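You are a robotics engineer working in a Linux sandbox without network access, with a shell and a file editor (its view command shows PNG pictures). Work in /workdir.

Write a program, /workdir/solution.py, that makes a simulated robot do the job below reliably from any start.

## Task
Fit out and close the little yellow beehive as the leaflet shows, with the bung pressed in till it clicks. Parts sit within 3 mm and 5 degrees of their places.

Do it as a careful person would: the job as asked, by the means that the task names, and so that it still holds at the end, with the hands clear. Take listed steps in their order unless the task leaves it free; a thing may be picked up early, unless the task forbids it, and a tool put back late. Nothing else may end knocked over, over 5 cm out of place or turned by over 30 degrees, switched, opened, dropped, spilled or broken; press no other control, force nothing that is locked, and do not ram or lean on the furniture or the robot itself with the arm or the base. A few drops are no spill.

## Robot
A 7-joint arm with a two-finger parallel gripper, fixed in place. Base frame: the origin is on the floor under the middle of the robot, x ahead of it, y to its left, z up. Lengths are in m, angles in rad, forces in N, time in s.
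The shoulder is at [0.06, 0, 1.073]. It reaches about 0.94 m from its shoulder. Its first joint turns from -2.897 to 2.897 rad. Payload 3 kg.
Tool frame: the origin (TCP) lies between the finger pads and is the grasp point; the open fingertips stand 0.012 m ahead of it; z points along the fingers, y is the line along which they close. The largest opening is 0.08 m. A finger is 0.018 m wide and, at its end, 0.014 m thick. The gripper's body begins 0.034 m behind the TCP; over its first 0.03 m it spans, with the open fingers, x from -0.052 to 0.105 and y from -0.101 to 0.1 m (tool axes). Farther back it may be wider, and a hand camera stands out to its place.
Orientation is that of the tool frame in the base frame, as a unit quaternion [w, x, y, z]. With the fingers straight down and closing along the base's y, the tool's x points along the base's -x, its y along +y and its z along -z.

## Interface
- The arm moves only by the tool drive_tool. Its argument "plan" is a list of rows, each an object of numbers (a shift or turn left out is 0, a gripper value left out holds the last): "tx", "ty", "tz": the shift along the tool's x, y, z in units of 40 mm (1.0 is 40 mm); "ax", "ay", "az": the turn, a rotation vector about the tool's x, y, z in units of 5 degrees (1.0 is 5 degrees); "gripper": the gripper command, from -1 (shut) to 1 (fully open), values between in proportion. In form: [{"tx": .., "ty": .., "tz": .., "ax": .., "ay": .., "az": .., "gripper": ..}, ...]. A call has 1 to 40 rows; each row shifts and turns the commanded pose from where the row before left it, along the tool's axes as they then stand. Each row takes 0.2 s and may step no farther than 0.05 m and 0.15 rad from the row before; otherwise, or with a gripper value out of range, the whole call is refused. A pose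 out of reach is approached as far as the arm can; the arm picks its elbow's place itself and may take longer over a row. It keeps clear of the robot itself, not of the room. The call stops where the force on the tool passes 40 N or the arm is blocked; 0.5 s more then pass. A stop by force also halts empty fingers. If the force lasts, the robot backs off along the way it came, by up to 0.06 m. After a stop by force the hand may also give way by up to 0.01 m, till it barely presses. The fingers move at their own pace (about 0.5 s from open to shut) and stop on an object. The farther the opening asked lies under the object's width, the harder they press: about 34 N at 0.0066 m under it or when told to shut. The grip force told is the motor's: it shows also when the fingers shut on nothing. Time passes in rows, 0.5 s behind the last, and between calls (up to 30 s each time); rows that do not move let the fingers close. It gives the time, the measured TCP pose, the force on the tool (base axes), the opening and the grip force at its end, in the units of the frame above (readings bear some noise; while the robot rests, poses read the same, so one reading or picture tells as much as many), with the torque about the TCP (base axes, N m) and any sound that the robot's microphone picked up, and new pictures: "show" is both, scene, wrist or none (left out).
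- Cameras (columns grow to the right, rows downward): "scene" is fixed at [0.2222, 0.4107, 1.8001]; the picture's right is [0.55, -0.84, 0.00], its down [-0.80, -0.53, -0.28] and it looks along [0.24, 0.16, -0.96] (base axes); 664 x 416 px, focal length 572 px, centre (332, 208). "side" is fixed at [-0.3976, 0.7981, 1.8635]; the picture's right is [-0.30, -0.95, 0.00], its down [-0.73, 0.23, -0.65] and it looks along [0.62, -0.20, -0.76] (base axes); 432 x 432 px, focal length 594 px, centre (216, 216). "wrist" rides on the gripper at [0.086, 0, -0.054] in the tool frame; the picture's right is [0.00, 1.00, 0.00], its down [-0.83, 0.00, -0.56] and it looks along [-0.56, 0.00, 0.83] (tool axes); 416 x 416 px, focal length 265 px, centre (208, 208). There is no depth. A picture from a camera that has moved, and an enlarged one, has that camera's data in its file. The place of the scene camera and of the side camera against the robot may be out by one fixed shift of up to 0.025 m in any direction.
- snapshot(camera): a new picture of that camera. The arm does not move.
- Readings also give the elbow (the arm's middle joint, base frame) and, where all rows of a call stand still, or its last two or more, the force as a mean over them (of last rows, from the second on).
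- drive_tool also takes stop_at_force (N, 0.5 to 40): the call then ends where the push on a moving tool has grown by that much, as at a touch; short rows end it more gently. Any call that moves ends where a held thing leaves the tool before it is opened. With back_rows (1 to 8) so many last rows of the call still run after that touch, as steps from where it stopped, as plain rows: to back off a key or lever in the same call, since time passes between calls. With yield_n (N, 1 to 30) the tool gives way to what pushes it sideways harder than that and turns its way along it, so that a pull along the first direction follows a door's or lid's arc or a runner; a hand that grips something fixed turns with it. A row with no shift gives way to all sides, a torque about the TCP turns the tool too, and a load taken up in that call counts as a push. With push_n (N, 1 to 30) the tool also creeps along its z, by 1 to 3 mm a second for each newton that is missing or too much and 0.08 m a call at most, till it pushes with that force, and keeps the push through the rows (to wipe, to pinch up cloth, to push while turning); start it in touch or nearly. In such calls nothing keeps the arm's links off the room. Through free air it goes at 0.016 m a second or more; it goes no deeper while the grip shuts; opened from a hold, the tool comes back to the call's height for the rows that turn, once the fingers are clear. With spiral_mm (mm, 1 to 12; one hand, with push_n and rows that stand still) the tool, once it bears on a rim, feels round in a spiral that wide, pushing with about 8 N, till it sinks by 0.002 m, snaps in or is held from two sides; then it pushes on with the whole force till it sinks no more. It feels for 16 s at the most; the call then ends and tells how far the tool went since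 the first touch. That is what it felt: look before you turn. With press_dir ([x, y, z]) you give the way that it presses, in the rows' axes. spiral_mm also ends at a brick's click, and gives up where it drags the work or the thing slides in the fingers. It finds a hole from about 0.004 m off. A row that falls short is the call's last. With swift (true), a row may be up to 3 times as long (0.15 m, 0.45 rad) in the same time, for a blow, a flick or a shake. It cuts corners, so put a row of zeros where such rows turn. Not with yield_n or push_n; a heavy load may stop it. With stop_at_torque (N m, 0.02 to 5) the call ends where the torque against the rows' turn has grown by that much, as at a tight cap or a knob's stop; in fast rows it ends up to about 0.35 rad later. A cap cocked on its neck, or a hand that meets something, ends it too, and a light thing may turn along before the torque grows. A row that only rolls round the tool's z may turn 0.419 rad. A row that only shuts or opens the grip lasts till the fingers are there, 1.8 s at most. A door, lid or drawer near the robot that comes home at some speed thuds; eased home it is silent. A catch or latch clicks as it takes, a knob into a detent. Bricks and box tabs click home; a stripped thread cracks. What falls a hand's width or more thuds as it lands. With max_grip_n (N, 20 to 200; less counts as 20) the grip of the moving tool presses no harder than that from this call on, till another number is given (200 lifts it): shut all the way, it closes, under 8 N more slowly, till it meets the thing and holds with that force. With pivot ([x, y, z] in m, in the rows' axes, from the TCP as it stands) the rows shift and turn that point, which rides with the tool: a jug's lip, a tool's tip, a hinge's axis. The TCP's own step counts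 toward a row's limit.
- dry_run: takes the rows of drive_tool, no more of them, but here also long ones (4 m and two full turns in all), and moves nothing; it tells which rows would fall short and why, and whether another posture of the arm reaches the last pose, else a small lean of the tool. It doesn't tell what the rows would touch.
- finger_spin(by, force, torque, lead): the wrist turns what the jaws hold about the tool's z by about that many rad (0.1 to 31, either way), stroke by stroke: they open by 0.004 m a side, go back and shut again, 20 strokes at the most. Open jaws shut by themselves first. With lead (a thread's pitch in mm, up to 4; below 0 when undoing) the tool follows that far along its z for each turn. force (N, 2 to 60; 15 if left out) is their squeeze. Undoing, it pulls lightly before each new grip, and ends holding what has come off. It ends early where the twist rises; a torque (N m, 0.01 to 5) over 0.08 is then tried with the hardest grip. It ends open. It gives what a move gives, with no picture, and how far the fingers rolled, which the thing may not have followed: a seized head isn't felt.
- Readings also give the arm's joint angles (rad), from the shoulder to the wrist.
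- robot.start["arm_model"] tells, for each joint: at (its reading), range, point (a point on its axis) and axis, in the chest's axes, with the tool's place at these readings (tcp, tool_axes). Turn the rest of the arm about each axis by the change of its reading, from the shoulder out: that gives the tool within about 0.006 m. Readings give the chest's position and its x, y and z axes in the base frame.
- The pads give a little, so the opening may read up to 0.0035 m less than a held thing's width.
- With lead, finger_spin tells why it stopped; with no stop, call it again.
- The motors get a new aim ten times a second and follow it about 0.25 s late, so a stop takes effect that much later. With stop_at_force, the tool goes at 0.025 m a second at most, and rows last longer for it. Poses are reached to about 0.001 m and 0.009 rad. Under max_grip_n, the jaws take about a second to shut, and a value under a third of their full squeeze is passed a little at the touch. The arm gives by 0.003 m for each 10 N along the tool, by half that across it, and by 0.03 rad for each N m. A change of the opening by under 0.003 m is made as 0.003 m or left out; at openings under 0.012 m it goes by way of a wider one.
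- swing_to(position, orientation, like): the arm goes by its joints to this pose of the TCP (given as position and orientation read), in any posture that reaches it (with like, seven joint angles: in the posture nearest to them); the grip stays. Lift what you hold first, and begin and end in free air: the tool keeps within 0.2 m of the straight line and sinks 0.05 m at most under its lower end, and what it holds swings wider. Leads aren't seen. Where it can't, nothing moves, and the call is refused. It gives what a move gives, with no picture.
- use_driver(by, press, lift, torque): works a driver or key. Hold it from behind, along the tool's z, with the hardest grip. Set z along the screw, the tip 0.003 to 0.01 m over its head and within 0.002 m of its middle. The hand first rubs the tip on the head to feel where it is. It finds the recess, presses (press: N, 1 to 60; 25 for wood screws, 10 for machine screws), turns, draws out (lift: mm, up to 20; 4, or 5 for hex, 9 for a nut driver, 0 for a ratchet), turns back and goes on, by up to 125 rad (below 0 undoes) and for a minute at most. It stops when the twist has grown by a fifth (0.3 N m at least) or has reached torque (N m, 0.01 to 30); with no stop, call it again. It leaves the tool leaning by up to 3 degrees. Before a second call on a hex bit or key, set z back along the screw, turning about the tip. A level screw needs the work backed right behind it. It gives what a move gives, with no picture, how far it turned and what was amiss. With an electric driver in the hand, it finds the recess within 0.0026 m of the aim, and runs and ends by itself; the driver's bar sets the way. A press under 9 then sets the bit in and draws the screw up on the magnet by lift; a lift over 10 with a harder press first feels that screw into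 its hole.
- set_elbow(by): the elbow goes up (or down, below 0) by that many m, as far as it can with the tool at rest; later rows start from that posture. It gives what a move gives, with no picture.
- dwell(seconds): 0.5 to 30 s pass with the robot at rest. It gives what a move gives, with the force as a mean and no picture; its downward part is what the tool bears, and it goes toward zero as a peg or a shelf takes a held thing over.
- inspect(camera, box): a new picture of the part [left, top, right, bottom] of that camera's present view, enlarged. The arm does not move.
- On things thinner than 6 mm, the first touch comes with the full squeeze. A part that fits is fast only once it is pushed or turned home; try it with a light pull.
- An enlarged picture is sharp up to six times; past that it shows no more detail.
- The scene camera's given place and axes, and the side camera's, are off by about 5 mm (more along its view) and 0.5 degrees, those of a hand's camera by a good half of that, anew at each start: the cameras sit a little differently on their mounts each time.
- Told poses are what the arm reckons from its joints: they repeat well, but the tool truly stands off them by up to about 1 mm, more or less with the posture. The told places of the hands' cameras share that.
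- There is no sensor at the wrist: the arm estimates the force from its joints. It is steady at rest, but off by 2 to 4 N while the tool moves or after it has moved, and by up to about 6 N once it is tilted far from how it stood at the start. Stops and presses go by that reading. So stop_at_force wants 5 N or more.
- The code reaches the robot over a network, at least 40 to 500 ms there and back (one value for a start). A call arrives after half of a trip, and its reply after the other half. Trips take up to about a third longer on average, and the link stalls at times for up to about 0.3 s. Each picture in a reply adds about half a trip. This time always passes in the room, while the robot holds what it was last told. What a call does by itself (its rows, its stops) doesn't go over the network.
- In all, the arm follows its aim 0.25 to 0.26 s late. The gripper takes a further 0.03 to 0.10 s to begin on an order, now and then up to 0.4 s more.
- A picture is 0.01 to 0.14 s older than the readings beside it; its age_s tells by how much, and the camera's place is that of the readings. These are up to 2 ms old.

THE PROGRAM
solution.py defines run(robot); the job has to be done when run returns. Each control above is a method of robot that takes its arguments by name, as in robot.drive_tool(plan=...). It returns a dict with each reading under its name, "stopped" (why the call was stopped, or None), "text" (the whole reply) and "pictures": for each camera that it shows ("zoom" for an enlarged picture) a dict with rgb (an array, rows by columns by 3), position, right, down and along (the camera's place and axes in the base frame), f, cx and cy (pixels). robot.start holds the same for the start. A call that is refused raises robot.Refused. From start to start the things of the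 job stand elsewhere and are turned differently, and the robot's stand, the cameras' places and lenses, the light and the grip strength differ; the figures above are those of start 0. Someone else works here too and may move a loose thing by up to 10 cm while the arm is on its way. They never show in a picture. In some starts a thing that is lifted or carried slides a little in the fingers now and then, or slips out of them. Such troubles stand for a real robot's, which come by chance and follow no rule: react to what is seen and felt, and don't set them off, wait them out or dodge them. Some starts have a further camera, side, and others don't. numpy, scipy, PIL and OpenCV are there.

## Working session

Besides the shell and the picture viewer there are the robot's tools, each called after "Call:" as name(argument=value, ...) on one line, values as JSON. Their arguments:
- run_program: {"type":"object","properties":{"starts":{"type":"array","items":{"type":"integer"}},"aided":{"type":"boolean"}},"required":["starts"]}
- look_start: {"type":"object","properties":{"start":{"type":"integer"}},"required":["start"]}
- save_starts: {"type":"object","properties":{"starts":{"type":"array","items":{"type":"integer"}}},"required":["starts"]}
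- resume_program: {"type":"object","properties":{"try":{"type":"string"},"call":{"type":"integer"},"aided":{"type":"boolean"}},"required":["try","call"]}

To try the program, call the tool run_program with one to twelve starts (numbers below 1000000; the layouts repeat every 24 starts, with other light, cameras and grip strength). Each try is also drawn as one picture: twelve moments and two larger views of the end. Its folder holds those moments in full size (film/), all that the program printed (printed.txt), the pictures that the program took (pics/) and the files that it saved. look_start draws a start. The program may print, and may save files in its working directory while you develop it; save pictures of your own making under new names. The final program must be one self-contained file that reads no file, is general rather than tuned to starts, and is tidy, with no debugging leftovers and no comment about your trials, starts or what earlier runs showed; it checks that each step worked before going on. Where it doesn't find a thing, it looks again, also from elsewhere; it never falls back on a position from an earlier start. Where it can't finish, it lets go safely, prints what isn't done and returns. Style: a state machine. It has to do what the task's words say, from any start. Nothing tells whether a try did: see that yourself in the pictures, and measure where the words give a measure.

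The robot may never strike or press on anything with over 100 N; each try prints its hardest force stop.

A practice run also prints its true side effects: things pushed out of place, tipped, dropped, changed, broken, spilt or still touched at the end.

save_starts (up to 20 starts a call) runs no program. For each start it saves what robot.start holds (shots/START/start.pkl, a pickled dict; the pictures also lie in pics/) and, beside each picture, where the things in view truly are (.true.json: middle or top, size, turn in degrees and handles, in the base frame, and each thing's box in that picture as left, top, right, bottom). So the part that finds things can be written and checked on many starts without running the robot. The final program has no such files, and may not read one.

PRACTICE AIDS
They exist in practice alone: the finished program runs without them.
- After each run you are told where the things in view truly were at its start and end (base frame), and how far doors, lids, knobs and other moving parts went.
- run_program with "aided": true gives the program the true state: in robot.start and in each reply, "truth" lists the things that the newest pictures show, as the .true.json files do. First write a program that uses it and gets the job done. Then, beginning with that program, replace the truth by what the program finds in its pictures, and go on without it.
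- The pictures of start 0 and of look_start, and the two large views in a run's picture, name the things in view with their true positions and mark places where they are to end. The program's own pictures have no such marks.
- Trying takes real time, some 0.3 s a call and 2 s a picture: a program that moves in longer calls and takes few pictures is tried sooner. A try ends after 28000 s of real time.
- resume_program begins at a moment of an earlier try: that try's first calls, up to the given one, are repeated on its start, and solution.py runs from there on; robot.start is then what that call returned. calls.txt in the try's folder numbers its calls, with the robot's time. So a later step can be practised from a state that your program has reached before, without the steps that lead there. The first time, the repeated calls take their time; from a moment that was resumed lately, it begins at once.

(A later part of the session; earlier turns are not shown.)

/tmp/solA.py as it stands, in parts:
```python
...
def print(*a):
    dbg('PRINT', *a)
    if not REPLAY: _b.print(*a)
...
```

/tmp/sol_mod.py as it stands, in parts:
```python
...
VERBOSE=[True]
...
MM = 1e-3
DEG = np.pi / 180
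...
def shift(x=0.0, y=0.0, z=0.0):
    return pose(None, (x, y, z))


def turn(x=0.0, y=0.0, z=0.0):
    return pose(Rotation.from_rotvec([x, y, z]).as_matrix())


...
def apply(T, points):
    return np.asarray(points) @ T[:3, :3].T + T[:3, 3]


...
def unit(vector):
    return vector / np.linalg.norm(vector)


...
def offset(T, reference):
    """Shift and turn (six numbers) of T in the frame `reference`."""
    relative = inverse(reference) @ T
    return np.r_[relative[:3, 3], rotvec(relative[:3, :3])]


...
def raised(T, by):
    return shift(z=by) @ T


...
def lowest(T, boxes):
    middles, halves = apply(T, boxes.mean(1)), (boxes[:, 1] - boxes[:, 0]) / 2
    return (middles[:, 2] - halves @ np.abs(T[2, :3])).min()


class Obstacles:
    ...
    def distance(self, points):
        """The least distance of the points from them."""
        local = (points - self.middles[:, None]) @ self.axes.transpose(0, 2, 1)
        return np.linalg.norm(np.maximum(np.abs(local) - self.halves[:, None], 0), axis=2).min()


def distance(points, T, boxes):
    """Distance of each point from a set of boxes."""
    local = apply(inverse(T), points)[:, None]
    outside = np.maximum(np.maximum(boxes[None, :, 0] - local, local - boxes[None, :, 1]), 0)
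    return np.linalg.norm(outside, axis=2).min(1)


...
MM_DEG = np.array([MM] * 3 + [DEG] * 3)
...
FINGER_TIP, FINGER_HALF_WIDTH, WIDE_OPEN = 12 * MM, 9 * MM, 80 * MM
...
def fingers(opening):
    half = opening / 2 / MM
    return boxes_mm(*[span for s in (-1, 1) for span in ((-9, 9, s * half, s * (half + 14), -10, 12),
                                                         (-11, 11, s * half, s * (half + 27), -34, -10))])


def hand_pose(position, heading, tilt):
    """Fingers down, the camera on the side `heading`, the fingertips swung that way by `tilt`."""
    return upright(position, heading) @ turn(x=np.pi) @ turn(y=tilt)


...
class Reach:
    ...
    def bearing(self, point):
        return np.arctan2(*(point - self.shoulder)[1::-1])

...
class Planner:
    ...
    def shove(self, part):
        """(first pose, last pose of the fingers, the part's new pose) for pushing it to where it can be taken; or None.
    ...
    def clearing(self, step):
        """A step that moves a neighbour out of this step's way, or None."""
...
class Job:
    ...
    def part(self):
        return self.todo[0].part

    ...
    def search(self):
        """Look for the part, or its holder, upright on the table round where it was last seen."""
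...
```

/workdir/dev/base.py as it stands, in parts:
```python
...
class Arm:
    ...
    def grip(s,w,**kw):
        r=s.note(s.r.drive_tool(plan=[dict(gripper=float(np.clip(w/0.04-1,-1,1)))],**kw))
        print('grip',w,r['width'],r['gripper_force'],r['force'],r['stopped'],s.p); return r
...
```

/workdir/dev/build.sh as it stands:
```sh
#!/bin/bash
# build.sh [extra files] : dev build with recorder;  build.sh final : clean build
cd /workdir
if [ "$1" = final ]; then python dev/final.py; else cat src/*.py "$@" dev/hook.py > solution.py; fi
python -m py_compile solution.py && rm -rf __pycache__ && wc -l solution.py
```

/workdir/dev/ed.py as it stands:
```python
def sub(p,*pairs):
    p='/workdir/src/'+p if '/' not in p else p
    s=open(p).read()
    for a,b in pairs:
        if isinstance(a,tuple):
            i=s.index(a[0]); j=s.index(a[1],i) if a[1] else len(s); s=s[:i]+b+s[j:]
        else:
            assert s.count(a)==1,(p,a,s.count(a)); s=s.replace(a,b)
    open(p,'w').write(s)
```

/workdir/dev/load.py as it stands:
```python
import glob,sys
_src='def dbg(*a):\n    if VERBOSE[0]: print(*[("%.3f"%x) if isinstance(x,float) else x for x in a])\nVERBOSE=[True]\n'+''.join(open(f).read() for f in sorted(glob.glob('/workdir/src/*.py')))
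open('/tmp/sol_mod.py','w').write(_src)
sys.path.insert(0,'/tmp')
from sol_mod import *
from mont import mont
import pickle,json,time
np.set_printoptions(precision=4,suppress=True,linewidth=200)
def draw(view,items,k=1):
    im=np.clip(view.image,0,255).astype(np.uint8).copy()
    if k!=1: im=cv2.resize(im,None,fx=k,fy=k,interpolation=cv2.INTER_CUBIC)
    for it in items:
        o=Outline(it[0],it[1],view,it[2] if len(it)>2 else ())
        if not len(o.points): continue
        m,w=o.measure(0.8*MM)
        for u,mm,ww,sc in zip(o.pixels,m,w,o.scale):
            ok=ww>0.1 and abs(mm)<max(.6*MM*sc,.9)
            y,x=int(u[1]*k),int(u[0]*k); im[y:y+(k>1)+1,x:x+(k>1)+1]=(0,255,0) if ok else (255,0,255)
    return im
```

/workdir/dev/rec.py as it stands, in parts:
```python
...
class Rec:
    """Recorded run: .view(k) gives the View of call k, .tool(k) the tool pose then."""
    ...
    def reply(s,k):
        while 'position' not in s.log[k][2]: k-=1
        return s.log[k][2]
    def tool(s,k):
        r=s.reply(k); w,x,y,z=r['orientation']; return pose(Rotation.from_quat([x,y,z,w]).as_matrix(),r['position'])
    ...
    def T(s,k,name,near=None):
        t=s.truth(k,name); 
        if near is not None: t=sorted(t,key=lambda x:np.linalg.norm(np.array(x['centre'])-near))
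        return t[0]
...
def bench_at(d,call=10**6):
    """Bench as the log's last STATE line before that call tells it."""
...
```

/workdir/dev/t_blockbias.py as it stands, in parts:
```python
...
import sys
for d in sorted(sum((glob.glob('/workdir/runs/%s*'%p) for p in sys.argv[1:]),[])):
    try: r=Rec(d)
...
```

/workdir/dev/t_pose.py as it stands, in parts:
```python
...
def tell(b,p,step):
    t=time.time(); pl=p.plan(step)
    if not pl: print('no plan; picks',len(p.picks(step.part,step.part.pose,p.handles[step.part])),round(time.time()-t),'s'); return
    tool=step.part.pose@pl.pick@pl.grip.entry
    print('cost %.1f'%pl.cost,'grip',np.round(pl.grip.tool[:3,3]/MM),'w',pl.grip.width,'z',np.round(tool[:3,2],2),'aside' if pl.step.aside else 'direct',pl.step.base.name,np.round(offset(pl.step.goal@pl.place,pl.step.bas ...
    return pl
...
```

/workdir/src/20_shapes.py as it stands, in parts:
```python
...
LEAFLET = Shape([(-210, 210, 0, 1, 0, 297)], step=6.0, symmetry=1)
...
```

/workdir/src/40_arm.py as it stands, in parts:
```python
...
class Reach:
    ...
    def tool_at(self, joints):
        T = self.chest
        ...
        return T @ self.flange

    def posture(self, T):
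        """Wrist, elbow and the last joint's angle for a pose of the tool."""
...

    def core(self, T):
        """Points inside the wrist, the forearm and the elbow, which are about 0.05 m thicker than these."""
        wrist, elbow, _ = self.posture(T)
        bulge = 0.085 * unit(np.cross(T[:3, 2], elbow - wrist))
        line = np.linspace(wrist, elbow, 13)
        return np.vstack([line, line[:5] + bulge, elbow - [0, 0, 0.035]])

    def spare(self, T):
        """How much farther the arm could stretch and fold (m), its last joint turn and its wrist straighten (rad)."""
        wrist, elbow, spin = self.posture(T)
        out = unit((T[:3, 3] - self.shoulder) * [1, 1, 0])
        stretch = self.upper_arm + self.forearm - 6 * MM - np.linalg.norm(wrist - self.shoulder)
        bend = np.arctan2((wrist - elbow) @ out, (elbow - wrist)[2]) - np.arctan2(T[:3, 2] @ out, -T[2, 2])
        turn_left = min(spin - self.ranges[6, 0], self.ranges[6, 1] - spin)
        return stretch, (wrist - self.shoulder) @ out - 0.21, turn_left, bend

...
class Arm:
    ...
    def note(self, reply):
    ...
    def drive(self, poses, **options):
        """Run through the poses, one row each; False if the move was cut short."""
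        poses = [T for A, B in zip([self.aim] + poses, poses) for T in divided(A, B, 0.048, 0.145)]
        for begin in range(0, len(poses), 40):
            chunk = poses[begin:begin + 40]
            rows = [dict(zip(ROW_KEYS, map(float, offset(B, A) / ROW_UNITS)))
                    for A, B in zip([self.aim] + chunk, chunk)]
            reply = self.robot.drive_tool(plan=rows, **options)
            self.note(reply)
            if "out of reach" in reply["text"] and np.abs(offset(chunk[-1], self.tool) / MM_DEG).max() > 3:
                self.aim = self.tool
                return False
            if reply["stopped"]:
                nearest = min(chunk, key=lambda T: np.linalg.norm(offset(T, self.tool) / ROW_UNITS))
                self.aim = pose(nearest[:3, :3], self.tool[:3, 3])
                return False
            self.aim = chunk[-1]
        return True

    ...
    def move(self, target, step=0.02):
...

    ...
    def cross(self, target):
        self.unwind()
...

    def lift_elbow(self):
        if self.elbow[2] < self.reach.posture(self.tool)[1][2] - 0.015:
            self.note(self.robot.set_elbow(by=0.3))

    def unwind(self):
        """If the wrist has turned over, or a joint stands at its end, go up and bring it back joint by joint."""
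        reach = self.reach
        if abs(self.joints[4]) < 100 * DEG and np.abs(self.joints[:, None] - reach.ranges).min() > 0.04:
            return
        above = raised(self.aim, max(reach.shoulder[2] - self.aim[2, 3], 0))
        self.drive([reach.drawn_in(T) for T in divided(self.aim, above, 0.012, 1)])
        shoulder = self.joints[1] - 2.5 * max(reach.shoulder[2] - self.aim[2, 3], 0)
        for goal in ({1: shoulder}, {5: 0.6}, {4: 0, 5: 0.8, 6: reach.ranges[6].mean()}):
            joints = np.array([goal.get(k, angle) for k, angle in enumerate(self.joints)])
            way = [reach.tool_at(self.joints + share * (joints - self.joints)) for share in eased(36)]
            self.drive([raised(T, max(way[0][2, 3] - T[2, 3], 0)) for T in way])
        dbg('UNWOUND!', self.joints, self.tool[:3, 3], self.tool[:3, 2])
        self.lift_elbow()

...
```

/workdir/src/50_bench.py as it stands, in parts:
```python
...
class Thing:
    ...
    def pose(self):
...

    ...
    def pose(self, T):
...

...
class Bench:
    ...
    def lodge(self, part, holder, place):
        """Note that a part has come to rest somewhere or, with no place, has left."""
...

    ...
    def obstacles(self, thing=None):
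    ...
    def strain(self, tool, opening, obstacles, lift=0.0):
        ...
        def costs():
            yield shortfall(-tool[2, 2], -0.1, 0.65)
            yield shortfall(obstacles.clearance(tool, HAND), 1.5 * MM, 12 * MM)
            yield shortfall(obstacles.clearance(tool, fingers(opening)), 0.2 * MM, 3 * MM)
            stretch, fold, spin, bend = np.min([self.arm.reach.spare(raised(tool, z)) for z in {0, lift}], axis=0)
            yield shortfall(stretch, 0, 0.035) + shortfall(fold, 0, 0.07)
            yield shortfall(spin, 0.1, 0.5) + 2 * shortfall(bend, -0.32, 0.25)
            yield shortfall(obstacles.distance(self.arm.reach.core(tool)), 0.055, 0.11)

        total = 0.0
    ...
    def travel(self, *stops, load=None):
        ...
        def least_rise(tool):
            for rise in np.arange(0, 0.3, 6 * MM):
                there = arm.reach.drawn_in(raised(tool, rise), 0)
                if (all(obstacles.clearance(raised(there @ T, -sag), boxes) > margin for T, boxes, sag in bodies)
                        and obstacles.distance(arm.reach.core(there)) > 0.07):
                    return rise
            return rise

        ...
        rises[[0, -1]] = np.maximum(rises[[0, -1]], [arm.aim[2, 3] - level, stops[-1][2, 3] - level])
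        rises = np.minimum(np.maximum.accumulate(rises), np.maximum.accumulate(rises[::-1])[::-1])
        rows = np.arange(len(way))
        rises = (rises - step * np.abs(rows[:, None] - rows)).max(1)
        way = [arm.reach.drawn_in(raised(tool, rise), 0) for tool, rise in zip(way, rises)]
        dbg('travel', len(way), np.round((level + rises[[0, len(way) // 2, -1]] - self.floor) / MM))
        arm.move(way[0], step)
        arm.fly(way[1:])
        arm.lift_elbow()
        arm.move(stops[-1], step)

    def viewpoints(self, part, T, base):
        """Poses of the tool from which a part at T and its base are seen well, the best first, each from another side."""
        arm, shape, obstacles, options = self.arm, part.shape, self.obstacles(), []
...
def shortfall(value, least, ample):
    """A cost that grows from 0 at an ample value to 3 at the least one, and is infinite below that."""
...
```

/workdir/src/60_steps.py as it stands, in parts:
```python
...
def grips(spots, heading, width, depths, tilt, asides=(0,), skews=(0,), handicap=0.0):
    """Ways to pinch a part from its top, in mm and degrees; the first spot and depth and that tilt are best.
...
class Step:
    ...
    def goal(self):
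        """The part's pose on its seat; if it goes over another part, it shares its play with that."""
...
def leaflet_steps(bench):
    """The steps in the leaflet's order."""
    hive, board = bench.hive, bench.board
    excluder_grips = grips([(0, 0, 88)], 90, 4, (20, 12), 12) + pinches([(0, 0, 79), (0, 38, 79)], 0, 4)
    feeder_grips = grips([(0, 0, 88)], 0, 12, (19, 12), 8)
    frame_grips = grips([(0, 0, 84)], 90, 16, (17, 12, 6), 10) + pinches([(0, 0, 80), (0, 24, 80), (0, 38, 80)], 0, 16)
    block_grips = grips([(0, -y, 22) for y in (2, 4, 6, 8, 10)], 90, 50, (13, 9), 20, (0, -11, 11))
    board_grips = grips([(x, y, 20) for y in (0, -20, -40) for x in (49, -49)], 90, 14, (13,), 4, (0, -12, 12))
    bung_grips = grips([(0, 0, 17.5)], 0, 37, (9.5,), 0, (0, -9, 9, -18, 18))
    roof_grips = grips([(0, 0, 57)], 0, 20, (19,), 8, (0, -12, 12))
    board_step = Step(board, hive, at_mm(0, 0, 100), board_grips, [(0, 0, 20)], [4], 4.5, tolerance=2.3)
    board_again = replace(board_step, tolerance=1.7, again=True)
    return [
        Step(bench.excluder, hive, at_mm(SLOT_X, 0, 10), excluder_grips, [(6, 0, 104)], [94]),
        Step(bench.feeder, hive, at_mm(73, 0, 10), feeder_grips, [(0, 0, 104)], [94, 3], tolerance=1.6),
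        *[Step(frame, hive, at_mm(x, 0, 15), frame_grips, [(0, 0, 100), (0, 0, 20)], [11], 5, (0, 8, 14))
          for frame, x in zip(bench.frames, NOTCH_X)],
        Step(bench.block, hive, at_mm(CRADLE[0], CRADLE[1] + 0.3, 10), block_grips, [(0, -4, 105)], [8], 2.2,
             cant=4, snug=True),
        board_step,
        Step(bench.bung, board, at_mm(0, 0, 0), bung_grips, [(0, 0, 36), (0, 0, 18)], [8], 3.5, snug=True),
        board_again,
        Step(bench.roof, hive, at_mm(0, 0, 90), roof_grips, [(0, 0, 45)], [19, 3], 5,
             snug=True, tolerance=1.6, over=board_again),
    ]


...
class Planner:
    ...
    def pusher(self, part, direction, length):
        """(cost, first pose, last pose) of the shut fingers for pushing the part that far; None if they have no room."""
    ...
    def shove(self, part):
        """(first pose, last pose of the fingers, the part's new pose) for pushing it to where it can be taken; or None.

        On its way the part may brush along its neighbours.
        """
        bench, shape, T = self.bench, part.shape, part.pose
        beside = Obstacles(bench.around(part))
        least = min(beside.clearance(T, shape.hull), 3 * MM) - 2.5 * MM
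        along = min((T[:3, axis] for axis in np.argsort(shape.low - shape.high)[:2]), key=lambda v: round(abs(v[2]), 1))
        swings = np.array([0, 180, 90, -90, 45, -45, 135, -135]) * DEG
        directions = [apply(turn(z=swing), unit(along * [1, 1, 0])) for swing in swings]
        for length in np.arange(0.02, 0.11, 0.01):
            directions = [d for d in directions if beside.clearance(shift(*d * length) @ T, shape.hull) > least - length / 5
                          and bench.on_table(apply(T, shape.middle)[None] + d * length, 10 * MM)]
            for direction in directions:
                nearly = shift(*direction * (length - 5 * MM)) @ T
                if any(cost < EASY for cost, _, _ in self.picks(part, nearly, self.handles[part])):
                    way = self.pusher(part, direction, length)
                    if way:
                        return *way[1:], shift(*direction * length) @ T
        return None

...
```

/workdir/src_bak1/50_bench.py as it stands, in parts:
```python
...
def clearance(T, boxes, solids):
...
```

```bash
cd /workdir/dev && cp -r ../src ../src_bak7 && python - <<'E'
from ed import sub
sub('40_arm.py',
(("    def core(self, T):","    def spare(self, T):"),'''    def core(self, T):
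        """Points inside the wrist and the forearm, and points inside the elbow; the arm is 0.055 m thicker than these."""
        wrist, elbow, _ = self.posture(T)
        bulge = 0.085 * unit(np.cross(T[:3, 2], elbow - wrist))
        line = np.linspace(wrist, elbow + [0, 0, 0.06], 13)
        return np.vstack([line, line[:5] + bulge]), elbow + np.outer((-0.02, 0.02, 0.06), unit((wrist - elbow) * [1, 1, 0]))

'''),
('''        if self.elbow[2] < self.reach.posture(self.tool)[1][2] - 0.015:
''','''        """Hold the elbow high and, when the arm is stretched out, level."""
        askew = self.joints[1] > 0.8 and abs(self.joints[2]) > 0.08
        if askew or self.elbow[2] < self.reach.posture(self.tool)[1][2] - 0.015:
'''),
('''            if reply["stopped"]:
                nearest''','''            if reply["stopped"] or options and "leant on" in reply["text"]:
                nearest'''))
sub('50_bench.py',
('''            yield shortfall(obstacles.distance(self.arm.reach.core(tool)), 0.055, 0.11)
''','''            forearm, elbow = map(obstacles.distance, self.arm.reach.core(tool))
            yield shortfall(forearm, 0.055, 0.11) + 2.5 * shortfall(elbow, 0.062, 0.145)
'''),
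('''                if (all(obstacles.clearance(raised(there @ T, -sag), boxes) > margin for T, boxes, sag in bodies)
                        and obstacles.distance(arm.reach.core(there)) > 0.07):
                    return rise
''','''                if all(obstacles.clearance(raised(there @ T, -sag), boxes) > margin for T, boxes, sag in bodies):
                    forearm, elbow = map(obstacles.distance, arm.reach.core(there))
                    if forearm > 0.07 and elbow > 0.105:
                        return rise
'''))
sub('60_steps.py',('''    bung_grips = grips([(0, 0, 17.5)], 0, 37, (9.5,), 0, (0, -9, 9, -18, 18))
''','''    bung_grips = (grips([(0, 0, 17.5)], 0, 37, (9.5,), 0, (0, -9, 9, -18, 18))
                  + grips([(-5, 0, 17.5)], 0, 37, (12,), 0, handicap=1))
'''))
E
grep -n "def spare" -B3 -A3 ../src/40_arm.py; cat > /tmp/x.py <<'E'
from t_pose import *
VERBOSE[0]=False
for run,k in (('051_start114',449),('051_start114',330),('042_start110',330),('041_start106',400),('041_start97',300)):
    b=bench_at(run,k); steps=leaflet_steps(b); P=Planner(b,steps)
    for st in steps[6:9:2]:
        if st.part.holder is b.table:
            if st.part is b.bung: b.lodge(b.board,b.hive,steps[7].seat)
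            pl=tell(b,P,st)
            if pl: print('   ',[[round(b.obstacles(st.part).distance(c),3) for c in b.arm.reach.core(T)] for T in (st.part.pose@pl.pick@pl.grip.entry,pl.step.goal@pl.place@pl.grip.tool)])
    R=Rec(run); q=np.array([c[2]['joint angles'] for c in R.log if 'joint angles' in c[2]]); print(run,np.percentile(np.abs(q[q[:,1]>.8,2]),[10,50,90,100]),sum(c[0]=='set_elbow' for c in R.log))
E
PYTHONPATH=.:$PYTHONPATH python /tmp/x.py;  grep -h "plan " ../runs/051_start114/log.txt ../runs/042_start110/log.txt | cut -c1-60 | sed -n '7p;15,17p'
```

```text
83-        line = np.linspace(wrist, elbow + [0, 0, 0.06], 13)
84-        return np.vstack([line, line[:5] + bulge]), elbow + np.outer((-0.02, 0.02, 0.06), unit((wrist - elbow) * [1, 1, 0]))
85-
86:    def spare(self, T):
87-        """How much farther the arm could stretch and fold (m), its last joint turn and its wrist straighten (rad)."""
88-        wrist, elbow, spin = self.posture(T)
89-        out = unit((T[:3, 3] - self.shoulder) * [1, 1, 0])
no plan; picks 0 6 s
051_start114 [0.009  0.124  0.5013 0.541 ] 0
cost 1.5 grip [-0. -2. 22.] w 0.05 z [ 0.06  0.04 -1.  ] aside table [-200.   75.    0.    0.   -0.   45.] z [ 0.   -0.07 -1.  ] 20 s
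    [[np.float64(0.094), np.float64(0.18)], [np.float64(0.1), np.float64(0.289)]]
no plan; picks 0 8 s
051_start114 [0.009  0.124  0.5013 0.541 ] 0
cost 5.6 grip [-3.  0. 22.] w 0.024 z [ 0.46 -0.1  -0.88] aside table [-200.   50.    0.    0.   -0.  -45.] z [-0.    0.47 -0.88] 10 s
    [[np.float64(0.065), np.float64(0.306)], [np.float64(0.073), np.float64(0.284)]]
cost 1.8 grip [ 0.  0. 21.] w 0.037 z [-0.    0.07 -1.  ] direct crown board [  0.   0.  -0.   0.  -0. 135.] z [ 0.    0.07 -1.  ] 1 s
    [[np.float64(0.101), np.float64(0.133)], [np.float64(0.168), np.float64(0.316)]]
042_start110 [0.017 0.126 0.265 0.627] 1
cost 2.0 grip [-2.  0. 22.] w 0.037 z [ 0.14  0.24 -0.96] direct crown board [  0.  -0.  -0.   0.   0. -90.] z [ 0.2   0.19 -0.96] 1 s
    [[np.float64(0.094), np.float64(0.118)], [np.float64(0.123), np.float64(0.331)]]
041_start106 [0.1798 0.26   0.4544 0.489 ] 3
cost 1.9 grip [ 0. -1. 21.] w 0.05440274398070692 z [ 0.09 -0.19 -0.98] aside table [ 250. -100.    0.    0.   -0.  180.] z [ 0.1   0.18 -0.98] 9 s
    [[np.float64(0.129), np.float64(0.279)], [np.float64(0.105), np.float64(0.177)]]
cost 0.5 grip [ 0.  0. 20.] w 0.037 z [-0.  0. -1.] direct crown board [ -0.  -0.   0.  -0.  -0. -90.] z [ 0.  0. -1.] 1 s
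    [[np.float64(0.128), np.float64(0.147)], [np.float64(0.18), np.float64(0.315)]]
041_start97 [0.0107 0.286  0.41   0.632 ] 4
[298] plan 1.928 [-0.  -2.4 21.6] tilt 4 entry [-0.  0. -0. 
[255] plan 1.564 [-0.  -0.4 84.6] tilt 4 entry [ 0. -0.  0. 
[303] plan 6.459 [-2.8  0.  21.8] tilt 28 entry [ 0.  0.  0.
[339] plan 3.226 [-0.  -9.7 27. ] tilt 16 entry [ 0. -0.  0.
```

```bash
cd /workdir/dev && cat > /tmp/x.py <<'E'
from rec import *
VERBOSE[0]=False
b=bench_at('051_start114'); r=b.arm.reach
ob=b.obstacles(b.bung); bearing=r.bearing(b.bung.pose[:3,3]); out=np.array([np.cos(bearing),np.sin(bearing),0]); side=np.cross([0,0,1],out)
for back,low in ((0,8),(5,6)):
  for t in range(28,44,4):
    T=hand_pose(b.bung.pose[:3,3]+[0,0,0.0175]-back*MM*out,bearing,t*DEG)@shift(z=-FINGER_TIP/2); T=raised(T,b.floor+low*MM-lowest(T,fingers(0)[:1]))
    print(back,t,[ob.distance(c) for c in r.core(T)],[round(float(ob.distance(p[None])),3) for p in r.core(T)[0]])
E
PYTHONPATH=.:$PYTHONPATH python /tmp/x.py
```

```text
0 28 [np.float64(0.06411610671020818), np.float64(0.05124339630583862)] [0.064, 0.081, 0.103, 0.121, 0.134, 0.137, 0.12, 0.103, 0.087, 0.076, 0.078, 0.092, 0.114, 0.064, 0.089, 0.103, 0.116, 0.121]
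0 32 [np.float64(0.05101008882726752), np.float64(0.06121657478999826)] [0.051, 0.071, 0.098, 0.113, 0.129, 0.131, 0.116, 0.101, 0.086, 0.078, 0.084, 0.1, 0.124, 0.054, 0.084, 0.092, 0.109, 0.114]
0 36 [np.float64(0.03784706260420331), np.float64(0.06526859340447021)] [0.038, 0.062, 0.092, 0.103, 0.121, 0.124, 0.11, 0.096, 0.083, 0.077, 0.085, 0.103, 0.128, 0.047, 0.072, 0.081, 0.1, 0.106]
0 40 [np.float64(0.02412491765264137), np.float64(0.06524121646306857)] [0.024, 0.053, 0.081, 0.092, 0.112, 0.117, 0.104, 0.091, 0.078, 0.073, 0.082, 0.102, 0.128, 0.042, 0.058, 0.069, 0.09, 0.097]
5 28 [np.float64(0.06174321262978869), np.float64(0.06143342961968362)] [0.062, 0.08, 0.105, 0.122, 0.136, 0.136, 0.12, 0.104, 0.089, 0.081, 0.086, 0.101, 0.124, 0.063, 0.09, 0.102, 0.117, 0.12]
5 32 [np.float64(0.04895753143987229), np.float64(0.06912967011581109)] [0.049, 0.071, 0.099, 0.113, 0.13, 0.129, 0.115, 0.101, 0.087, 0.082, 0.09, 0.108, 0.132, 0.054, 0.083, 0.091, 0.11, 0.112]
5 36 [np.float64(0.03585447932479564), np.float64(0.07197581113141878)] [0.036, 0.062, 0.091, 0.103, 0.122, 0.122, 0.109, 0.096, 0.083, 0.08, 0.09, 0.109, 0.134, 0.048, 0.069, 0.08, 0.101, 0.104]
5 40 [np.float64(0.022798254782455386), np.float64(0.07120591906436358)] [0.023, 0.054, 0.078, 0.091, 0.113, 0.115, 0.103, 0.091, 0.079, 0.076, 0.087, 0.107, 0.134, 0.045, 0.054, 0.068, 0.09, 0.095]
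```

```bash
cd /workdir/dev && cat > /tmp/x.py <<'E'
from t_pose import *
VERBOSE[0]=False
b=bench_at('051_start114'); steps=leaflet_steps(b); P=Planner(b,steps); st=steps[8]
t=time.time(); print(P.shove(b.bung),time.time()-t)
t=time.time(); c=P.clearing(st); print(time.time()-t,c and (c.part.name,np.round(offset(c.goal,c.part.pose)/MM_DEG)))
if c: b.lodge(c.part,c.base,c.seat); pl=tell(b,P,st); print('   ',[[round(b.obstacles(st.part).distance(c),3) for c in b.arm.reach.core(T)] for T in (st.part.pose@pl.pick@pl.grip.entry,pl.step.goal@pl.place@pl.grip.tool)])
E
PYTHONPATH=.:$PYTHONPATH python /tmp/x.py
```

```text
None 117.83376908302307
28.595009565353394 ('frame holder', array([-500.,   10.,    1.,   -0.,    0.,   -0.]))
cost 12.0 grip [-4.  0. 23.] w 0.037 z [ 0.29  0.51 -0.81] direct crown board [-0.  0.  0.  0. -0. -0.] z [-0.42  0.41 -0.81] 11 s
    [[np.float64(0.076), np.float64(0.065)], [np.float64(0.18), np.float64(0.302)]]
```

```bash
cd /workdir/dev && python - <<'E'
from ed import sub
sub('60_steps.py',('''        directions = [apply(turn(z=swing), unit(along * [1, 1, 0])) for swing in swings]
''','''        directions = [apply(turn(z=swing), unit(along * [1, 1, 0])) for swing in swings]
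        directions = [d for d in directions if self.pusher(part, d, 0.02)]
'''))
E
STEPS=3 python mkres.py 051_start114 449 && ./build.sh /tmp/res.py
```

```text
bung
2434 solution.py
```

Call:
resume_program(try="051_start114", call=449)

```text
start 114: the program ran to its end; ended at 1250 s after 188 calls; force stops 0; side effects: none; picture: runs/054_start114/film.png
truly, at the start (base frame, m): comb frame middle [0.273, 0.57, 0.797], turned 136.0 degrees; comb frame middle [0.239, 0.602, 0.797], turned 136.0 degrees; comb frame middle [0.205, 0.635, 0.797], turned 136.0 degrees; comb frame middle [0.171, 0.667, 0.797], turned 136.0 degrees; queen excluder middle [0.376, 0.695, 0.789], turned 122.0 degrees; bee feeder middle [0.242, 0.778, 0.784], turned 19.0 degrees; entrance block middle [0.135, 0.731, 0.751], turned -57.0 degrees; crown board middle [0.576, 0.135, 0.75], turned 135.0 degrees; hive roof middle [0.705, 0.344, 0.768], turned 136.0 degrees; feed hole bung middle [0.358, 0.813, 0.749], turned -103.0 degrees; beehive leaflet middle [0.247, 0.335, 0.873], turned 135.0 degrees; frame holder middle [0.222, 0.619, 0.79], turned 136.0 degrees
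truly, at the end (base frame, m): comb frame middle [0.485, 0.441, 0.797], turned 135.0 degrees; comb frame middle [0.46, 0.465, 0.797], turned 135.0 degrees; comb frame middle [0.436, 0.49, 0.797], turned 135.0 degrees; comb frame middle [0.412, 0.513, 0.797], turned 135.0 degrees; queen excluder middle [0.395, 0.531, 0.794], turned 135.0 degrees; bee feeder middle [0.376, 0.55, 0.794], turned -45.0 degrees; entrance block middle [0.5, 0.527, 0.761], turned 135.0 degrees; crown board middle [0.427, 0.498, 0.85], turned 135.0 degrees; hive roof middle [0.428, 0.498, 0.858], turned 136.0 degrees; feed hole bung middle [0.427, 0.498, 0.849], turned -28.0 degrees; mating hive body middle [0.44, 0.511, 0.79], turned 135.0 degrees; excluder holder middle [0.375, 0.696, 0.751], turned 122.0 degrees; beehive leaflet middle [0.247, 0.335, 0.873], turned 135.0 degrees; frame holder middle [0.222, 0.62, 0.79], turned 136.0 degrees
```

```bash
cd /workdir/dev && ./rng 054_start114 0 190 130 | grep -v "STATE"; cat > lean.py <<'E'
from rec import *
VERBOSE[0]=False
for a in sys.argv[1:]:
  for d in sorted(glob.glob('/workdir/runs/%s*'%a)):
    R=Rec(d); b=bench_at(d.split('/')[-1])
    e=[(round(float(distance(np.array([c[2]['elbow']]),b.leaflet.pose,LEAFLET.hull)[0]),3),k,c[2]['joint angles'][2]) for k,c in enumerate(R.log) if 'elbow' in c[2]]
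    print(d[-12:],min(e),'set_elbow',sum(c[0]=='set_elbow' for c in R.log),[(k,re.search(r'the [a-z ]* leant[^\n]*',c[2]['text'])[0]) for k,c in enumerate(R.log) if 'leant' in c[2].get('text','')], re.findall('hardest[^\n]*',R.reply(len(R.log)-1)['text']))
E
python lean.py 054
```

```text
[1] mount [-0.3 4.61 -1.27 -0.03 -0.02 -0.48]
[1] == FIND_HIVE bung
[1] == GLANCE bung
[7] == CHOOSE bung
[7] == MAKE_ROOM bung
[7] CLEARING! frame holder [-500. 10. 1. 0 0 -0.]
[7] == GLANCE frame holder
[12] == CHOOSE frame holder
[12] plan 0.415 [-0.4 54. 92.6] tilt 4 entry [ 0 0. 0 0 0 -0.] drop 0.000
[14] find crown board False 0.560
[16] follow frame holder 0.898 [ 0 0 -0.2 0 0 0 ] seen 0.831
[18] follow frame holder 0.883 [ 0 0.3 -0.1 0 0. 0 ] seen 0.635
[25] shut 12.000 [ 0.05 -0.1 -0.38 0 0.24 0.25] [0.8 1.1 1.8]
[31] held 0.820 [-0.1 0.3 1.2 0 -0.2 -0.2]
[38] mouth True [ 0.1 0.3 9.9 0.1 -0.1 0.2]
[39] down False [ 0.1 1.1 -0.8 0 0. 0.1] [-0.5 0.6 -1.9]
[43] CHECK frame holder 0.898 [-0.1 -0.9 -0.5 0 0. 0.2] rival 0.898 [-0.1 -1.1 -1. 0.1 0 0.2]
[43] == GLANCE bung
[51] == CHOOSE bung
[51] plan 11.960 [-3.5 0 23. ] tilt 36 entry [ 0 0. 0 0. 0 0.] drop 0.000
[57] follow bung 1.000 [-1.8 1.6 0 0 0. 0 ] seen 1.000
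[59] follow bung 0.987 [ 0.3 -0.3 0 0 0 0 ] seen 1.000
[66] shut 35.900 [-0.07 -0.16 0.36 -0.19 0.06 -0.15] [1.3 2.4 0.7]
[74] held 0.798 [ 0.2 -0.1 -0.3 0.1 0 0.1]
[74] follow crown board 0.971 [-0.4 0.1 -0.4 0 0 0 ] seen 0.537
[77] held 0.740 [ 0.3 -0.1 -0.4 0.1 0 0.1]
[77] follow crown board 0.976 [-0.1 0.1 0.3 0 0 0 ] seen 0.479
[83] mouth True [-0.3 -0.3 8.2 -0.2 0 0.2]
[84] down False [-0.3 0.6 1.3 -0.2 0 0.2] [1.7 0.6 3.2]
[84] == PRESS bung
[85] pressed 1.063 [ 0.6 -0.5 9.6] 
[86] pressed 0.972 [-1.3 -2.3 16.3] 
[87] SOUND heard snap
[87] pressed -0.117 [-3.2 -3.9 21.3] snap
[93] follow crown board 0.977 [ 0.2 0.5 -0.2 0 -0.1 0 ] seen 0.760
[93] CHECK bung 0.937 [-0.2 -0.2 0 0. -0.1 0 ] rival 0.937 [ 0.4 0.2 0.7 0.3 -0.7 0 ]
[93] == GLANCE frame holder
[100] == CHOOSE frame holder
[100] plan 0.248 [-0.4 54. 92.6] tilt 4 entry [ 0 0. 0 0 0 -0.] drop 0.000
[104] follow frame holder 0.902 [-0.3 -0.3 0.1 0 0 0. ] seen 0.836
[106] follow frame holder 0.886 [-0.3 0 0 0 0 0. ] seen 0.624
[113] shut 12.000 [-0.23 -0.04 0.17 0.1 0.06 0.02] [-1.8 2. 2.6]
[120] held 0.872 [0 0.2 -0.7 -0.1 -0.1 -0.3]
[130] mouth True [ 0.3 -0.4 9.8 0.1 -0.3 0 ]
[131] down False [ 0.3 0.3 0.5 0 -0.1 0 ] [-0.9 1.5 -0.3]
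[135] CHECK frame holder 0.917 [ 0.2 -1.3 -0.2 -0.2 -0.1 0.1] rival 0.920 [ 0.3 -0.9 -0.8 -0.2 -0.1 0.1]
[135] == GLANCE crown board
[144] adjust hive body 0.687 [ 0.7 0 -0.6 0 0. 0.1]
[144] follow hive body 0.765 [ 0.8 0 -0.7 0 0 0.1] seen 0.316
[144] CHECK crown board 0.962 [-0.3 0.7 0 -0.1 -0.2 0.4] rival 0.970 [-0.3 0.5 0.3 -0.3 -0.3 0.4]
[144] == GLANCE roof
[150] == CHOOSE roof
[150] plan 0.254 [-0.8 0 51.1] tilt 8 entry [0. 0 0. 0 0. 0.] drop 0.000
[155] follow roof 0.996 [ 0.9 -0.2 0 0 0. 0.1] seen 0.715
[157] follow roof 0.890 [-0.4 -0.2 0.5 0 0 0 ] seen 0.606
[164] shut 19.900 [ 0.02 0.39 -0.26 0.17 0.09 -0.12] [-2.5 1.8 2.6]
[170] held 0.680 [-0.1 0 0.2 0 0 -0.1]
[170] adjust hive body 0.000 [0 0 0 0. 0 0.]
[183] mouth True [0 0.4 3.2 0.3 -0.2 0.1]
[184] down False [ 0.4 0.3 0.5 0.1 -0.3 0.1] [ 1.2 1.3 -1.4]
[188] adjust hive body 0.713 [-0.3 0.1 0.1 0 0 0 ]
[188] CHECK roof 0.927 [-0.2 -0.3 -0.1 -0.1 0 0.5] rival 1.000 [ 0.1 0 -0.9 0 -0.1 0.5]
[188] == FINISH 
[188] cpu 63.568

054_start114 (0.075, 65, -0.298) set_elbow 4 [] []
```

```bash
cd /workdir/dev && cat > /tmp/x.py <<'E'
from rec import *
R=Rec('054_start114'); b=bench_at('054_start114')
for k in range(44,70):
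    c=R.log[k]
    if 'elbow' in c[2]: print(k,c[0],len(c[1].get('plan',[])),c[2]['joint angles'],np.round((c[2]['elbow']-b.arm.reach.posture(R.tool(k))[1])/MM), c[2]['text'][-150:].replace('\n','|') if c[0]=='set_elbow' else '')
E
PYTHONPATH=.:$PYTHONPATH python /tmp/x.py
```

```text
44 drive_tool 1 [1.22, -0.063, -0.792, 2.398, 0.031, 0.621, -0.408] [  5. -13.  -0.] 
45 drive_tool 7 [1.204, -0.274, -0.733, 2.225, -0.157, 0.956, -0.255] [ 25. -52.  -5.] 
46 drive_tool 40 [1.868, -0.134, -0.963, 2.161, -0.148, 0.696, -2.684] [ 27. -21.  -3.] 
47 drive_tool 12 [1.92, -0.051, -0.974, 2.117, -0.068, 0.67, -3.091] [10. -7. -1.] 
49 drive_tool 18 [1.527, 0.888, -0.634, 0.85, 0.543, 1.133, -3.314] [-36.  16. -11.] 
50 set_elbow 0 [1.459, 0.857, -0.478, 0.852, 0.403, 1.114, -3.274] [-27.  12.  -7.] ached as far as the arm can: row 1|chest position: [0.0, 0.0001, 1.0732]|chest axes: [[1.0, 0.0, 0.0001], [0.0, 1.0, -0.0001], [-0.0001, 0.0001, 1.0]]
52 drive_tool 7 [1.559, 1.002, -0.476, 1.194, 0.456, 0.417, -3.14] [-57.  19. -15.] 
53 set_elbow 0 [1.504, 0.977, -0.393, 1.204, 0.326, 0.4, -3.075] [-47.  16. -10.] f reach, approached as far as the arm can: row 1|chest position: [0.0001, 0.0, 1.0732]|chest axes: [[1.0, 0.0, 0.0], [0.0, 1.0, 0.0], [0.0, 0.0, 1.0]]
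54 drive_tool 2 [1.489, 1.025, -0.37, 1.192, 0.321, 0.36, -3.068] [-46.  15.  -9.] 
56 drive_tool 1 [1.489, 1.025, -0.37, 1.192, 0.321, 0.361, -3.068] [-46.  15.  -9.] 
58 drive_tool 26 [1.419, 1.286, -0.3, 1.03, 0.276, 0.246, -3.016] [-36.  11.  -7.] 
60 drive_tool 1 [1.419, 1.286, -0.3, 1.03, 0.276, 0.246, -3.016] [-36.  11.  -7.] 
61 drive_tool 6 [1.412, 1.33, -0.297, 0.988, 0.267, 0.243, -3.004] [-34.  10.  -6.] 
62 drive_tool 1 [1.41, 1.34, -0.298, 0.97, 0.265, 0.25, -3.0] [-33.  10.  -7.] 
63 drive_tool 1 [1.407, 1.346, -0.298, 0.962, 0.265, 0.253, -2.998] [-33.   9.  -6.] 
64 drive_tool 1 [1.407, 1.349, -0.297, 0.956, 0.264, 0.253, -2.998] [-33.   9.  -7.] 
65 drive_tool 1 [1.403, 1.36, -0.298, 0.942, 0.262, 0.257, -2.995] [-32.   9.  -6.] 
66 drive_tool 2 [1.403, 1.36, -0.298, 0.942, 0.262, 0.257, -2.995] [-32.   9.  -6.] 
67 drive_tool 4 [1.408, 1.3, -0.293, 1.0, 0.253, 0.258, -3.0] [-33.  10.  -6.] 
68 drive_tool 4 [1.435, 1.223, -0.316, 1.07, 0.297, 0.272, -3.037] [-39.  11.  -7.] 
69 drive_tool 40 [1.396, 0.796, -0.278, 1.571, 0.895, 0.384, -2.084] [-47.  21.  -8.] 
```

```bash
cd /workdir/dev && cat > /tmp/x.py <<'E'
from rec import *
for run in ('054_start114','041_start97','041_start106'):
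  R=Rec(run)
  for k,c in enumerate(R.log):
    if c[0]=='set_elbow': print(run,k,R.reply(k-1)['joint angles'][1:4],c[2]['joint angles'][1:4],np.round(offset(R.tool(k),R.tool(k-1))/MM_DEG,1),round(c[2]['clock']-R.reply(k-1)['clock'],1),[l for l in c[2]['text'].split('\n') if not re.match('clock|posi|orien|force|ft_|width|grip|joint|chest|elbow:',l)])
E
PYTHONPATH=.:$PYTHONPATH python /tmp/x.py
```

```text
054_start114 50 [0.888, -0.634, 0.85] [0.857, -0.478, 0.852] [ 0.1 -0.4 -0.3 -0.1 -0.1 -0.1] 1.2 ['out of reach, approached as far as the arm can: row 1']
054_start114 53 [1.002, -0.476, 1.194] [0.977, -0.393, 1.204] [-0.   0.2 -0.2  0.1 -0.1 -0.1] 1.3 ['out of reach, approached as far as the arm can: row 1']
054_start114 92 [0.431, -0.908, 1.983] [0.29, -0.302, 1.988] [ 0.  -0.1  0.3  0.   0.   0.1] 1.8 ['out of reach, approached as far as the arm can: row 1']
054_start114 152 [0.808, -0.607, 1.454] [0.73, -0.318, 1.464] [ 0.6  0.3 -0.4  0.   0.1  0. ] 1.4 ['out of reach, approached as far as the arm can: row 1']
041_start97 185 [0.48, -0.819, 1.936] [0.349, -0.25, 1.951] [ 0.1  0.4 -0.1 -0.   0.   0.1] 1.8 ['out of reach, approached as far as the arm can: row 1']
041_start97 333 [1.045, -0.632, 1.004] [0.962, -0.243, 1.019] [ 0.  -0.8  0.1  0.   0.   0. ] 1.6 ['out of reach, approached as far as the arm can: row 1']
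041_start97 362 [0.606, -0.653, 1.765] [0.511, -0.218, 1.773] [ 0.1 -0.4  0.  -0.   0.  -0. ] 1.6 ['out of reach, approached as far as the arm can: row 1']
041_start97 453 [0.979, -0.63, 1.164] [0.899, -0.335, 1.178] [ 0.1  0.5 -0.5  0.   0.  -0. ] 1.5 ['out of reach, approached as far as the arm can: row 1']
041_start106 85 [0.518, -0.852, 1.916] [0.405, -0.489, 1.918] [-0.2 -0.1  0.4 -0.1  0.2  0.5] 1.5 ['out of reach, approached as far as the arm can: row 1']
041_start106 170 [0.482, -0.806, 1.927] [0.354, -0.234, 1.946] [-0.4 -0.2  0.6 -0.  -0.   0. ] 1.6 ['out of reach, approached as far as the arm can: row 1']
041_start106 303 [0.726, -0.501, 1.918] [0.649, -0.168, 1.951] [ 0.5  0.3 -0.7 -0.1 -0.1 -0.1] 1.4 ['out of reach, approached as far as the arm can: row 1']
```

```bash
cd /workdir/dev && cat hook.py | head -60; python - <<'E'
from ed import sub
sub('40_arm.py',
(("    def lift_elbow(self):","    def unwind(self):"),'''    def lift_elbow(self):
        if self.elbow[2] < self.reach.posture(self.tool)[1][2] - 0.015:
            self.note(self.robot.set_elbow(by=0.3))

    def level_elbow(self):
        """Bring the elbow right over the line from the shoulder to the wrist, in steps so small that the tool stays."""
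        reach, (x, y, z, w) = self.reach, Rotation.from_matrix(self.aim[:3, :3]).as_quat().tolist()
        tool = reach.tool_at(self.joints)
        for swivel in np.linspace(self.joints[2], 0, round(abs(self.joints[2]) / 0.2) + 1)[1:]:
            joints = least_squares(lambda q: [*offset(reach.tool_at(q), tool), q[2] - swivel], self.joints).x
            if np.all((reach.ranges[:, 0] + 0.1 < joints) & (joints < reach.ranges[:, 1] - 0.1)):
                self.note(self.robot.swing_to(position=self.aim[:3, 3].tolist(), orientation=[w, x, y, z],
                                              like=joints.tolist()))

'''))
sub('50_bench.py',('''        arm.lift_elbow()
        arm.move(stops[-1], step)
''','''        arm.lift_elbow()
        if obstacles.distance(arm.reach.core(stops[-1])[1]) < 0.25:
            arm.level_elbow()
        arm.move(stops[-1], step)
'''))
E
STEPS=1 python mkres.py 051_start114 449 && ./build.sh /tmp/res.py
```

```text
import pickle as _pickle, builtins as _b, time as _time, traceback as _tb
np.set_printoptions(precision=4, suppress=True, linewidth=200)
_run = run
TRUTH = []
REPLAY = False
_LOG = []
def dbg(*a):
    line = '[%d] ' % (len(REC.log) - 1) + ' '.join(('%.3f' % x) if isinstance(x, float) else str(x) for x in a)
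    _LOG.append(line)
    if REPLAY: _b.print(line)
def print(*a):
    dbg('PRINT', *a)
    if not REPLAY: _b.print(*a)
class _Rec:
    def __init__(s, robot):
        s._r = robot; s.start = robot.start; s.Refused = robot.Refused; s.log = [('start', {}, robot.start)]
        TRUTH[:] = robot.start.get('truth') or []
    def __getattr__(s, name):
        def call(**kw):
            r = getattr(s._r, name)(**kw); s.log.append((name, kw, r))
            if r.get('truth'): TRUTH[:] = r['truth']
            if r.get('stopped'): dbg('   STOP', r['stopped'][:150], r.get('position'), r.get('force'))
            if name == 'drive_tool' and 'out of reach' in r['text']: dbg('   UNREACHED!', r.get('out of reach, approached as far as the arm can', '')[:100])
            for k in r:
                if 'sound' in k or 'hear' in k: dbg('   SOUND', k, r[k])
            return r
        return call
def run(robot):
    global REC
    REC = _Rec(robot)
    try:
        _run(REC)
        if TRUTH: REC.snapshot(camera='scene')
    except Exception:
        dbg('EXC', _tb.format_exc()); raise
    finally:
        if not REPLAY:
            dbg('cpu', _time.process_time())
            open('log.txt', 'w').write('\n'.join(_LOG) + '\n')
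            for k in range(0, len(REC.log), 150): _pickle.dump(REC.log[k:k + 150], open('rec%02d.pkl' % (k // 150), 'wb'))
bung
2444 solution.py
```

Call:
resume_program(try="051_start114", call=449)

```text
start 114: the program ran to its end; ended at 1158 s after 138 calls; force stops 0; side effects: none; picture: runs/055_start114/film.png
truly, at the start (base frame, m): comb frame middle [0.273, 0.57, 0.797], turned 136.0 degrees; comb frame middle [0.239, 0.602, 0.797], turned 136.0 degrees; comb frame middle [0.205, 0.635, 0.797], turned 136.0 degrees; comb frame middle [0.171, 0.667, 0.797], turned 136.0 degrees; queen excluder middle [0.376, 0.695, 0.789], turned 122.0 degrees; bee feeder middle [0.242, 0.778, 0.784], turned 19.0 degrees; entrance block middle [0.135, 0.731, 0.751], turned -57.0 degrees; crown board middle [0.576, 0.135, 0.75], turned 135.0 degrees; hive roof middle [0.705, 0.344, 0.768], turned 136.0 degrees; feed hole bung middle [0.358, 0.813, 0.749], turned -103.0 degrees; beehive leaflet middle [0.247, 0.335, 0.873], turned 135.0 degrees; frame holder middle [0.222, 0.619, 0.79], turned 136.0 degrees
truly, at the end (base frame, m): entrance block middle [0.5, 0.527, 0.761], turned 135.0 degrees; crown board middle [0.428, 0.498, 0.85], turned 135.0 degrees; hive roof middle [0.705, 0.344, 0.768], turned 136.0 degrees; feed hole bung middle [0.428, 0.498, 0.849], turned -28.0 degrees; frame holder middle [0.222, 0.62, 0.79], turned 137.0 degrees; excluder holder middle [0.375, 0.696, 0.751], turned 122.0 degrees; mating hive body middle [0.44, 0.511, 0.79], turned 135.0 degrees; beehive leaflet middle [0.247, 0.335, 0.873], turned 135.0 degrees
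```

```bash
cd /workdir/dev && cat > /tmp/x.py <<'E'
from rec import *
R=Rec('055_start114'); b=bench_at('055_start114')
for k in range(44,80):
    c=R.log[k]
    if 'elbow' in c[2]: print(k,c[0],len(c[1].get('plan',[])),c[2]['joint angles'],np.round((c[2]['elbow']-b.arm.reach.posture(R.tool(k))[1])/MM))
for k,c in enumerate(R.log):
    if c[0]=='swing_to': print(k,np.round(c[1]['like'],3),c[2]['joint angles'],np.round(offset(R.tool(k),R.tool(k-1))/MM_DEG,1),round(c[2]['clock']-R.reply(k-1)['clock'],1),[l for l in c[2]['text'].split('\n') if not re.match('clock|posi|orien|force|ft_|width|grip|joint|chest|elbow:',l)])
E
PYTHONPATH=.:$PYTHONPATH python /tmp/x.py; python lean.py 055; python ev.py 055
```

```text
45 drive_tool 1 [1.246, -0.063, -0.819, 2.396, 0.026, 0.62, -0.405] [  6. -12.  -0.]
46 drive_tool 7 [1.223, -0.281, -0.75, 2.225, -0.169, 0.958, -0.246] [ 27. -54.  -6.]
47 drive_tool 40 [1.927, -0.141, -1.021, 2.155, -0.168, 0.705, -2.676] [ 29. -23.  -3.]
48 drive_tool 12 [1.991, -0.054, -1.047, 2.112, -0.072, 0.674, -3.096] [11. -9. -0.]
50 drive_tool 18 [1.525, 0.899, -0.644, 0.833, 0.55, 1.148, -3.316] [-35.  17. -12.]
52 drive_tool 7 [1.66, 1.058, -0.644, 1.176, 0.707, 0.471, -3.269] [-77.  25. -26.]
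53 set_elbow 0 [1.365, 0.941, -0.194, 1.215, 0.024, 0.382, -2.916] [-22.   7.  -2.]
54 swing_to 0 [1.197, 0.939, 0.038, 1.19, -0.318, 0.408, -2.726] [ 8. -3. -1.]
55 drive_tool 2 [1.199, 0.988, 0.031, 1.18, -0.328, 0.368, -2.71] [ 8. -3. -1.]
57 drive_tool 1 [1.199, 0.99, 0.031, 1.18, -0.33, 0.368, -2.71] [ 8. -3. -0.]
59 drive_tool 26 [1.204, 1.267, 0.007, 1.002, -0.368, 0.267, -2.658] [ 7. -2. -1.]
61 drive_tool 1 [1.204, 1.264, 0.005, 1.011, -0.37, 0.264, -2.656] [ 6. -2. -1.]
62 drive_tool 6 [1.204, 1.309, 0.005, 0.965, -0.372, 0.264, -2.655] [ 6. -3. -1.]
63 drive_tool 1 [1.203, 1.318, 0.007, 0.953, -0.37, 0.267, -2.658] [ 7. -3. -1.]
64 drive_tool 1 [1.203, 1.319, 0.007, 0.951, -0.37, 0.265, -2.658] [ 7. -3. -2.]
65 drive_tool 1 [1.206, 1.321, 0.005, 0.951, -0.372, 0.265, -2.655] [ 6. -3. -1.]
66 drive_tool 1 [1.204, 1.328, 0.007, 0.942, -0.37, 0.267, -2.656] [ 6. -3. -1.]
67 drive_tool 2 [1.208, 1.328, 0.0, 0.941, -0.375, 0.267, -2.653] [ 6. -3. -1.]
68 drive_tool 4 [1.206, 1.269, 0.005, 0.998, -0.384, 0.271, -2.648] [ 7. -2. -1.]
69 drive_tool 3 [1.201, 1.204, 0.014, 1.054, -0.391, 0.281, -2.648] [ 8. -3. -1.]
70 drive_tool 40 [1.056, 0.757, 0.113, 1.623, 0.333, 0.271, -1.745] [10. -5. -1.]
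71 drive_tool 40 [1.012, 0.463, -0.161, 1.899, 0.894, 0.871, 0.429] [-16.  15.  -1.]
72 drive_tool 23 [0.99, 0.464, -0.222, 1.913, 0.904, 1.011, 0.97] [-20.  20.  -2.]
73 drive_tool 2 [0.986, 0.48, -0.216, 1.911, 0.915, 1.0, 0.958] [-20.  22.  -3.]
76 drive_tool 5 [0.977, 0.51, -0.206, 1.911, 0.932, 0.981, 0.932] [-20.  22.  -2.]
79 drive_tool 2 [1.004, 0.522, -0.234, 1.906, 0.949, 0.988, 0.922] [-23.  24.  -3.]
54 [ 1.224  0.932  0.     1.208 -0.273  0.395 -2.752] [1.197, 0.939, 0.038, 1.19, -0.318, 0.408, -2.726] [ 1.9  1.3  0.6  0.  -0.2  0.6] 1.4 []
055_start114 (0.071, 66, 0.007) set_elbow 1 [(66, 'the forearm leant on something, up to 15 N'), (67, 'the forearm leant on something, up to 9 N'), (68, 'the forearm leant on something, up to 9 N')] []
055_start114 139  CLEARING!@7
```

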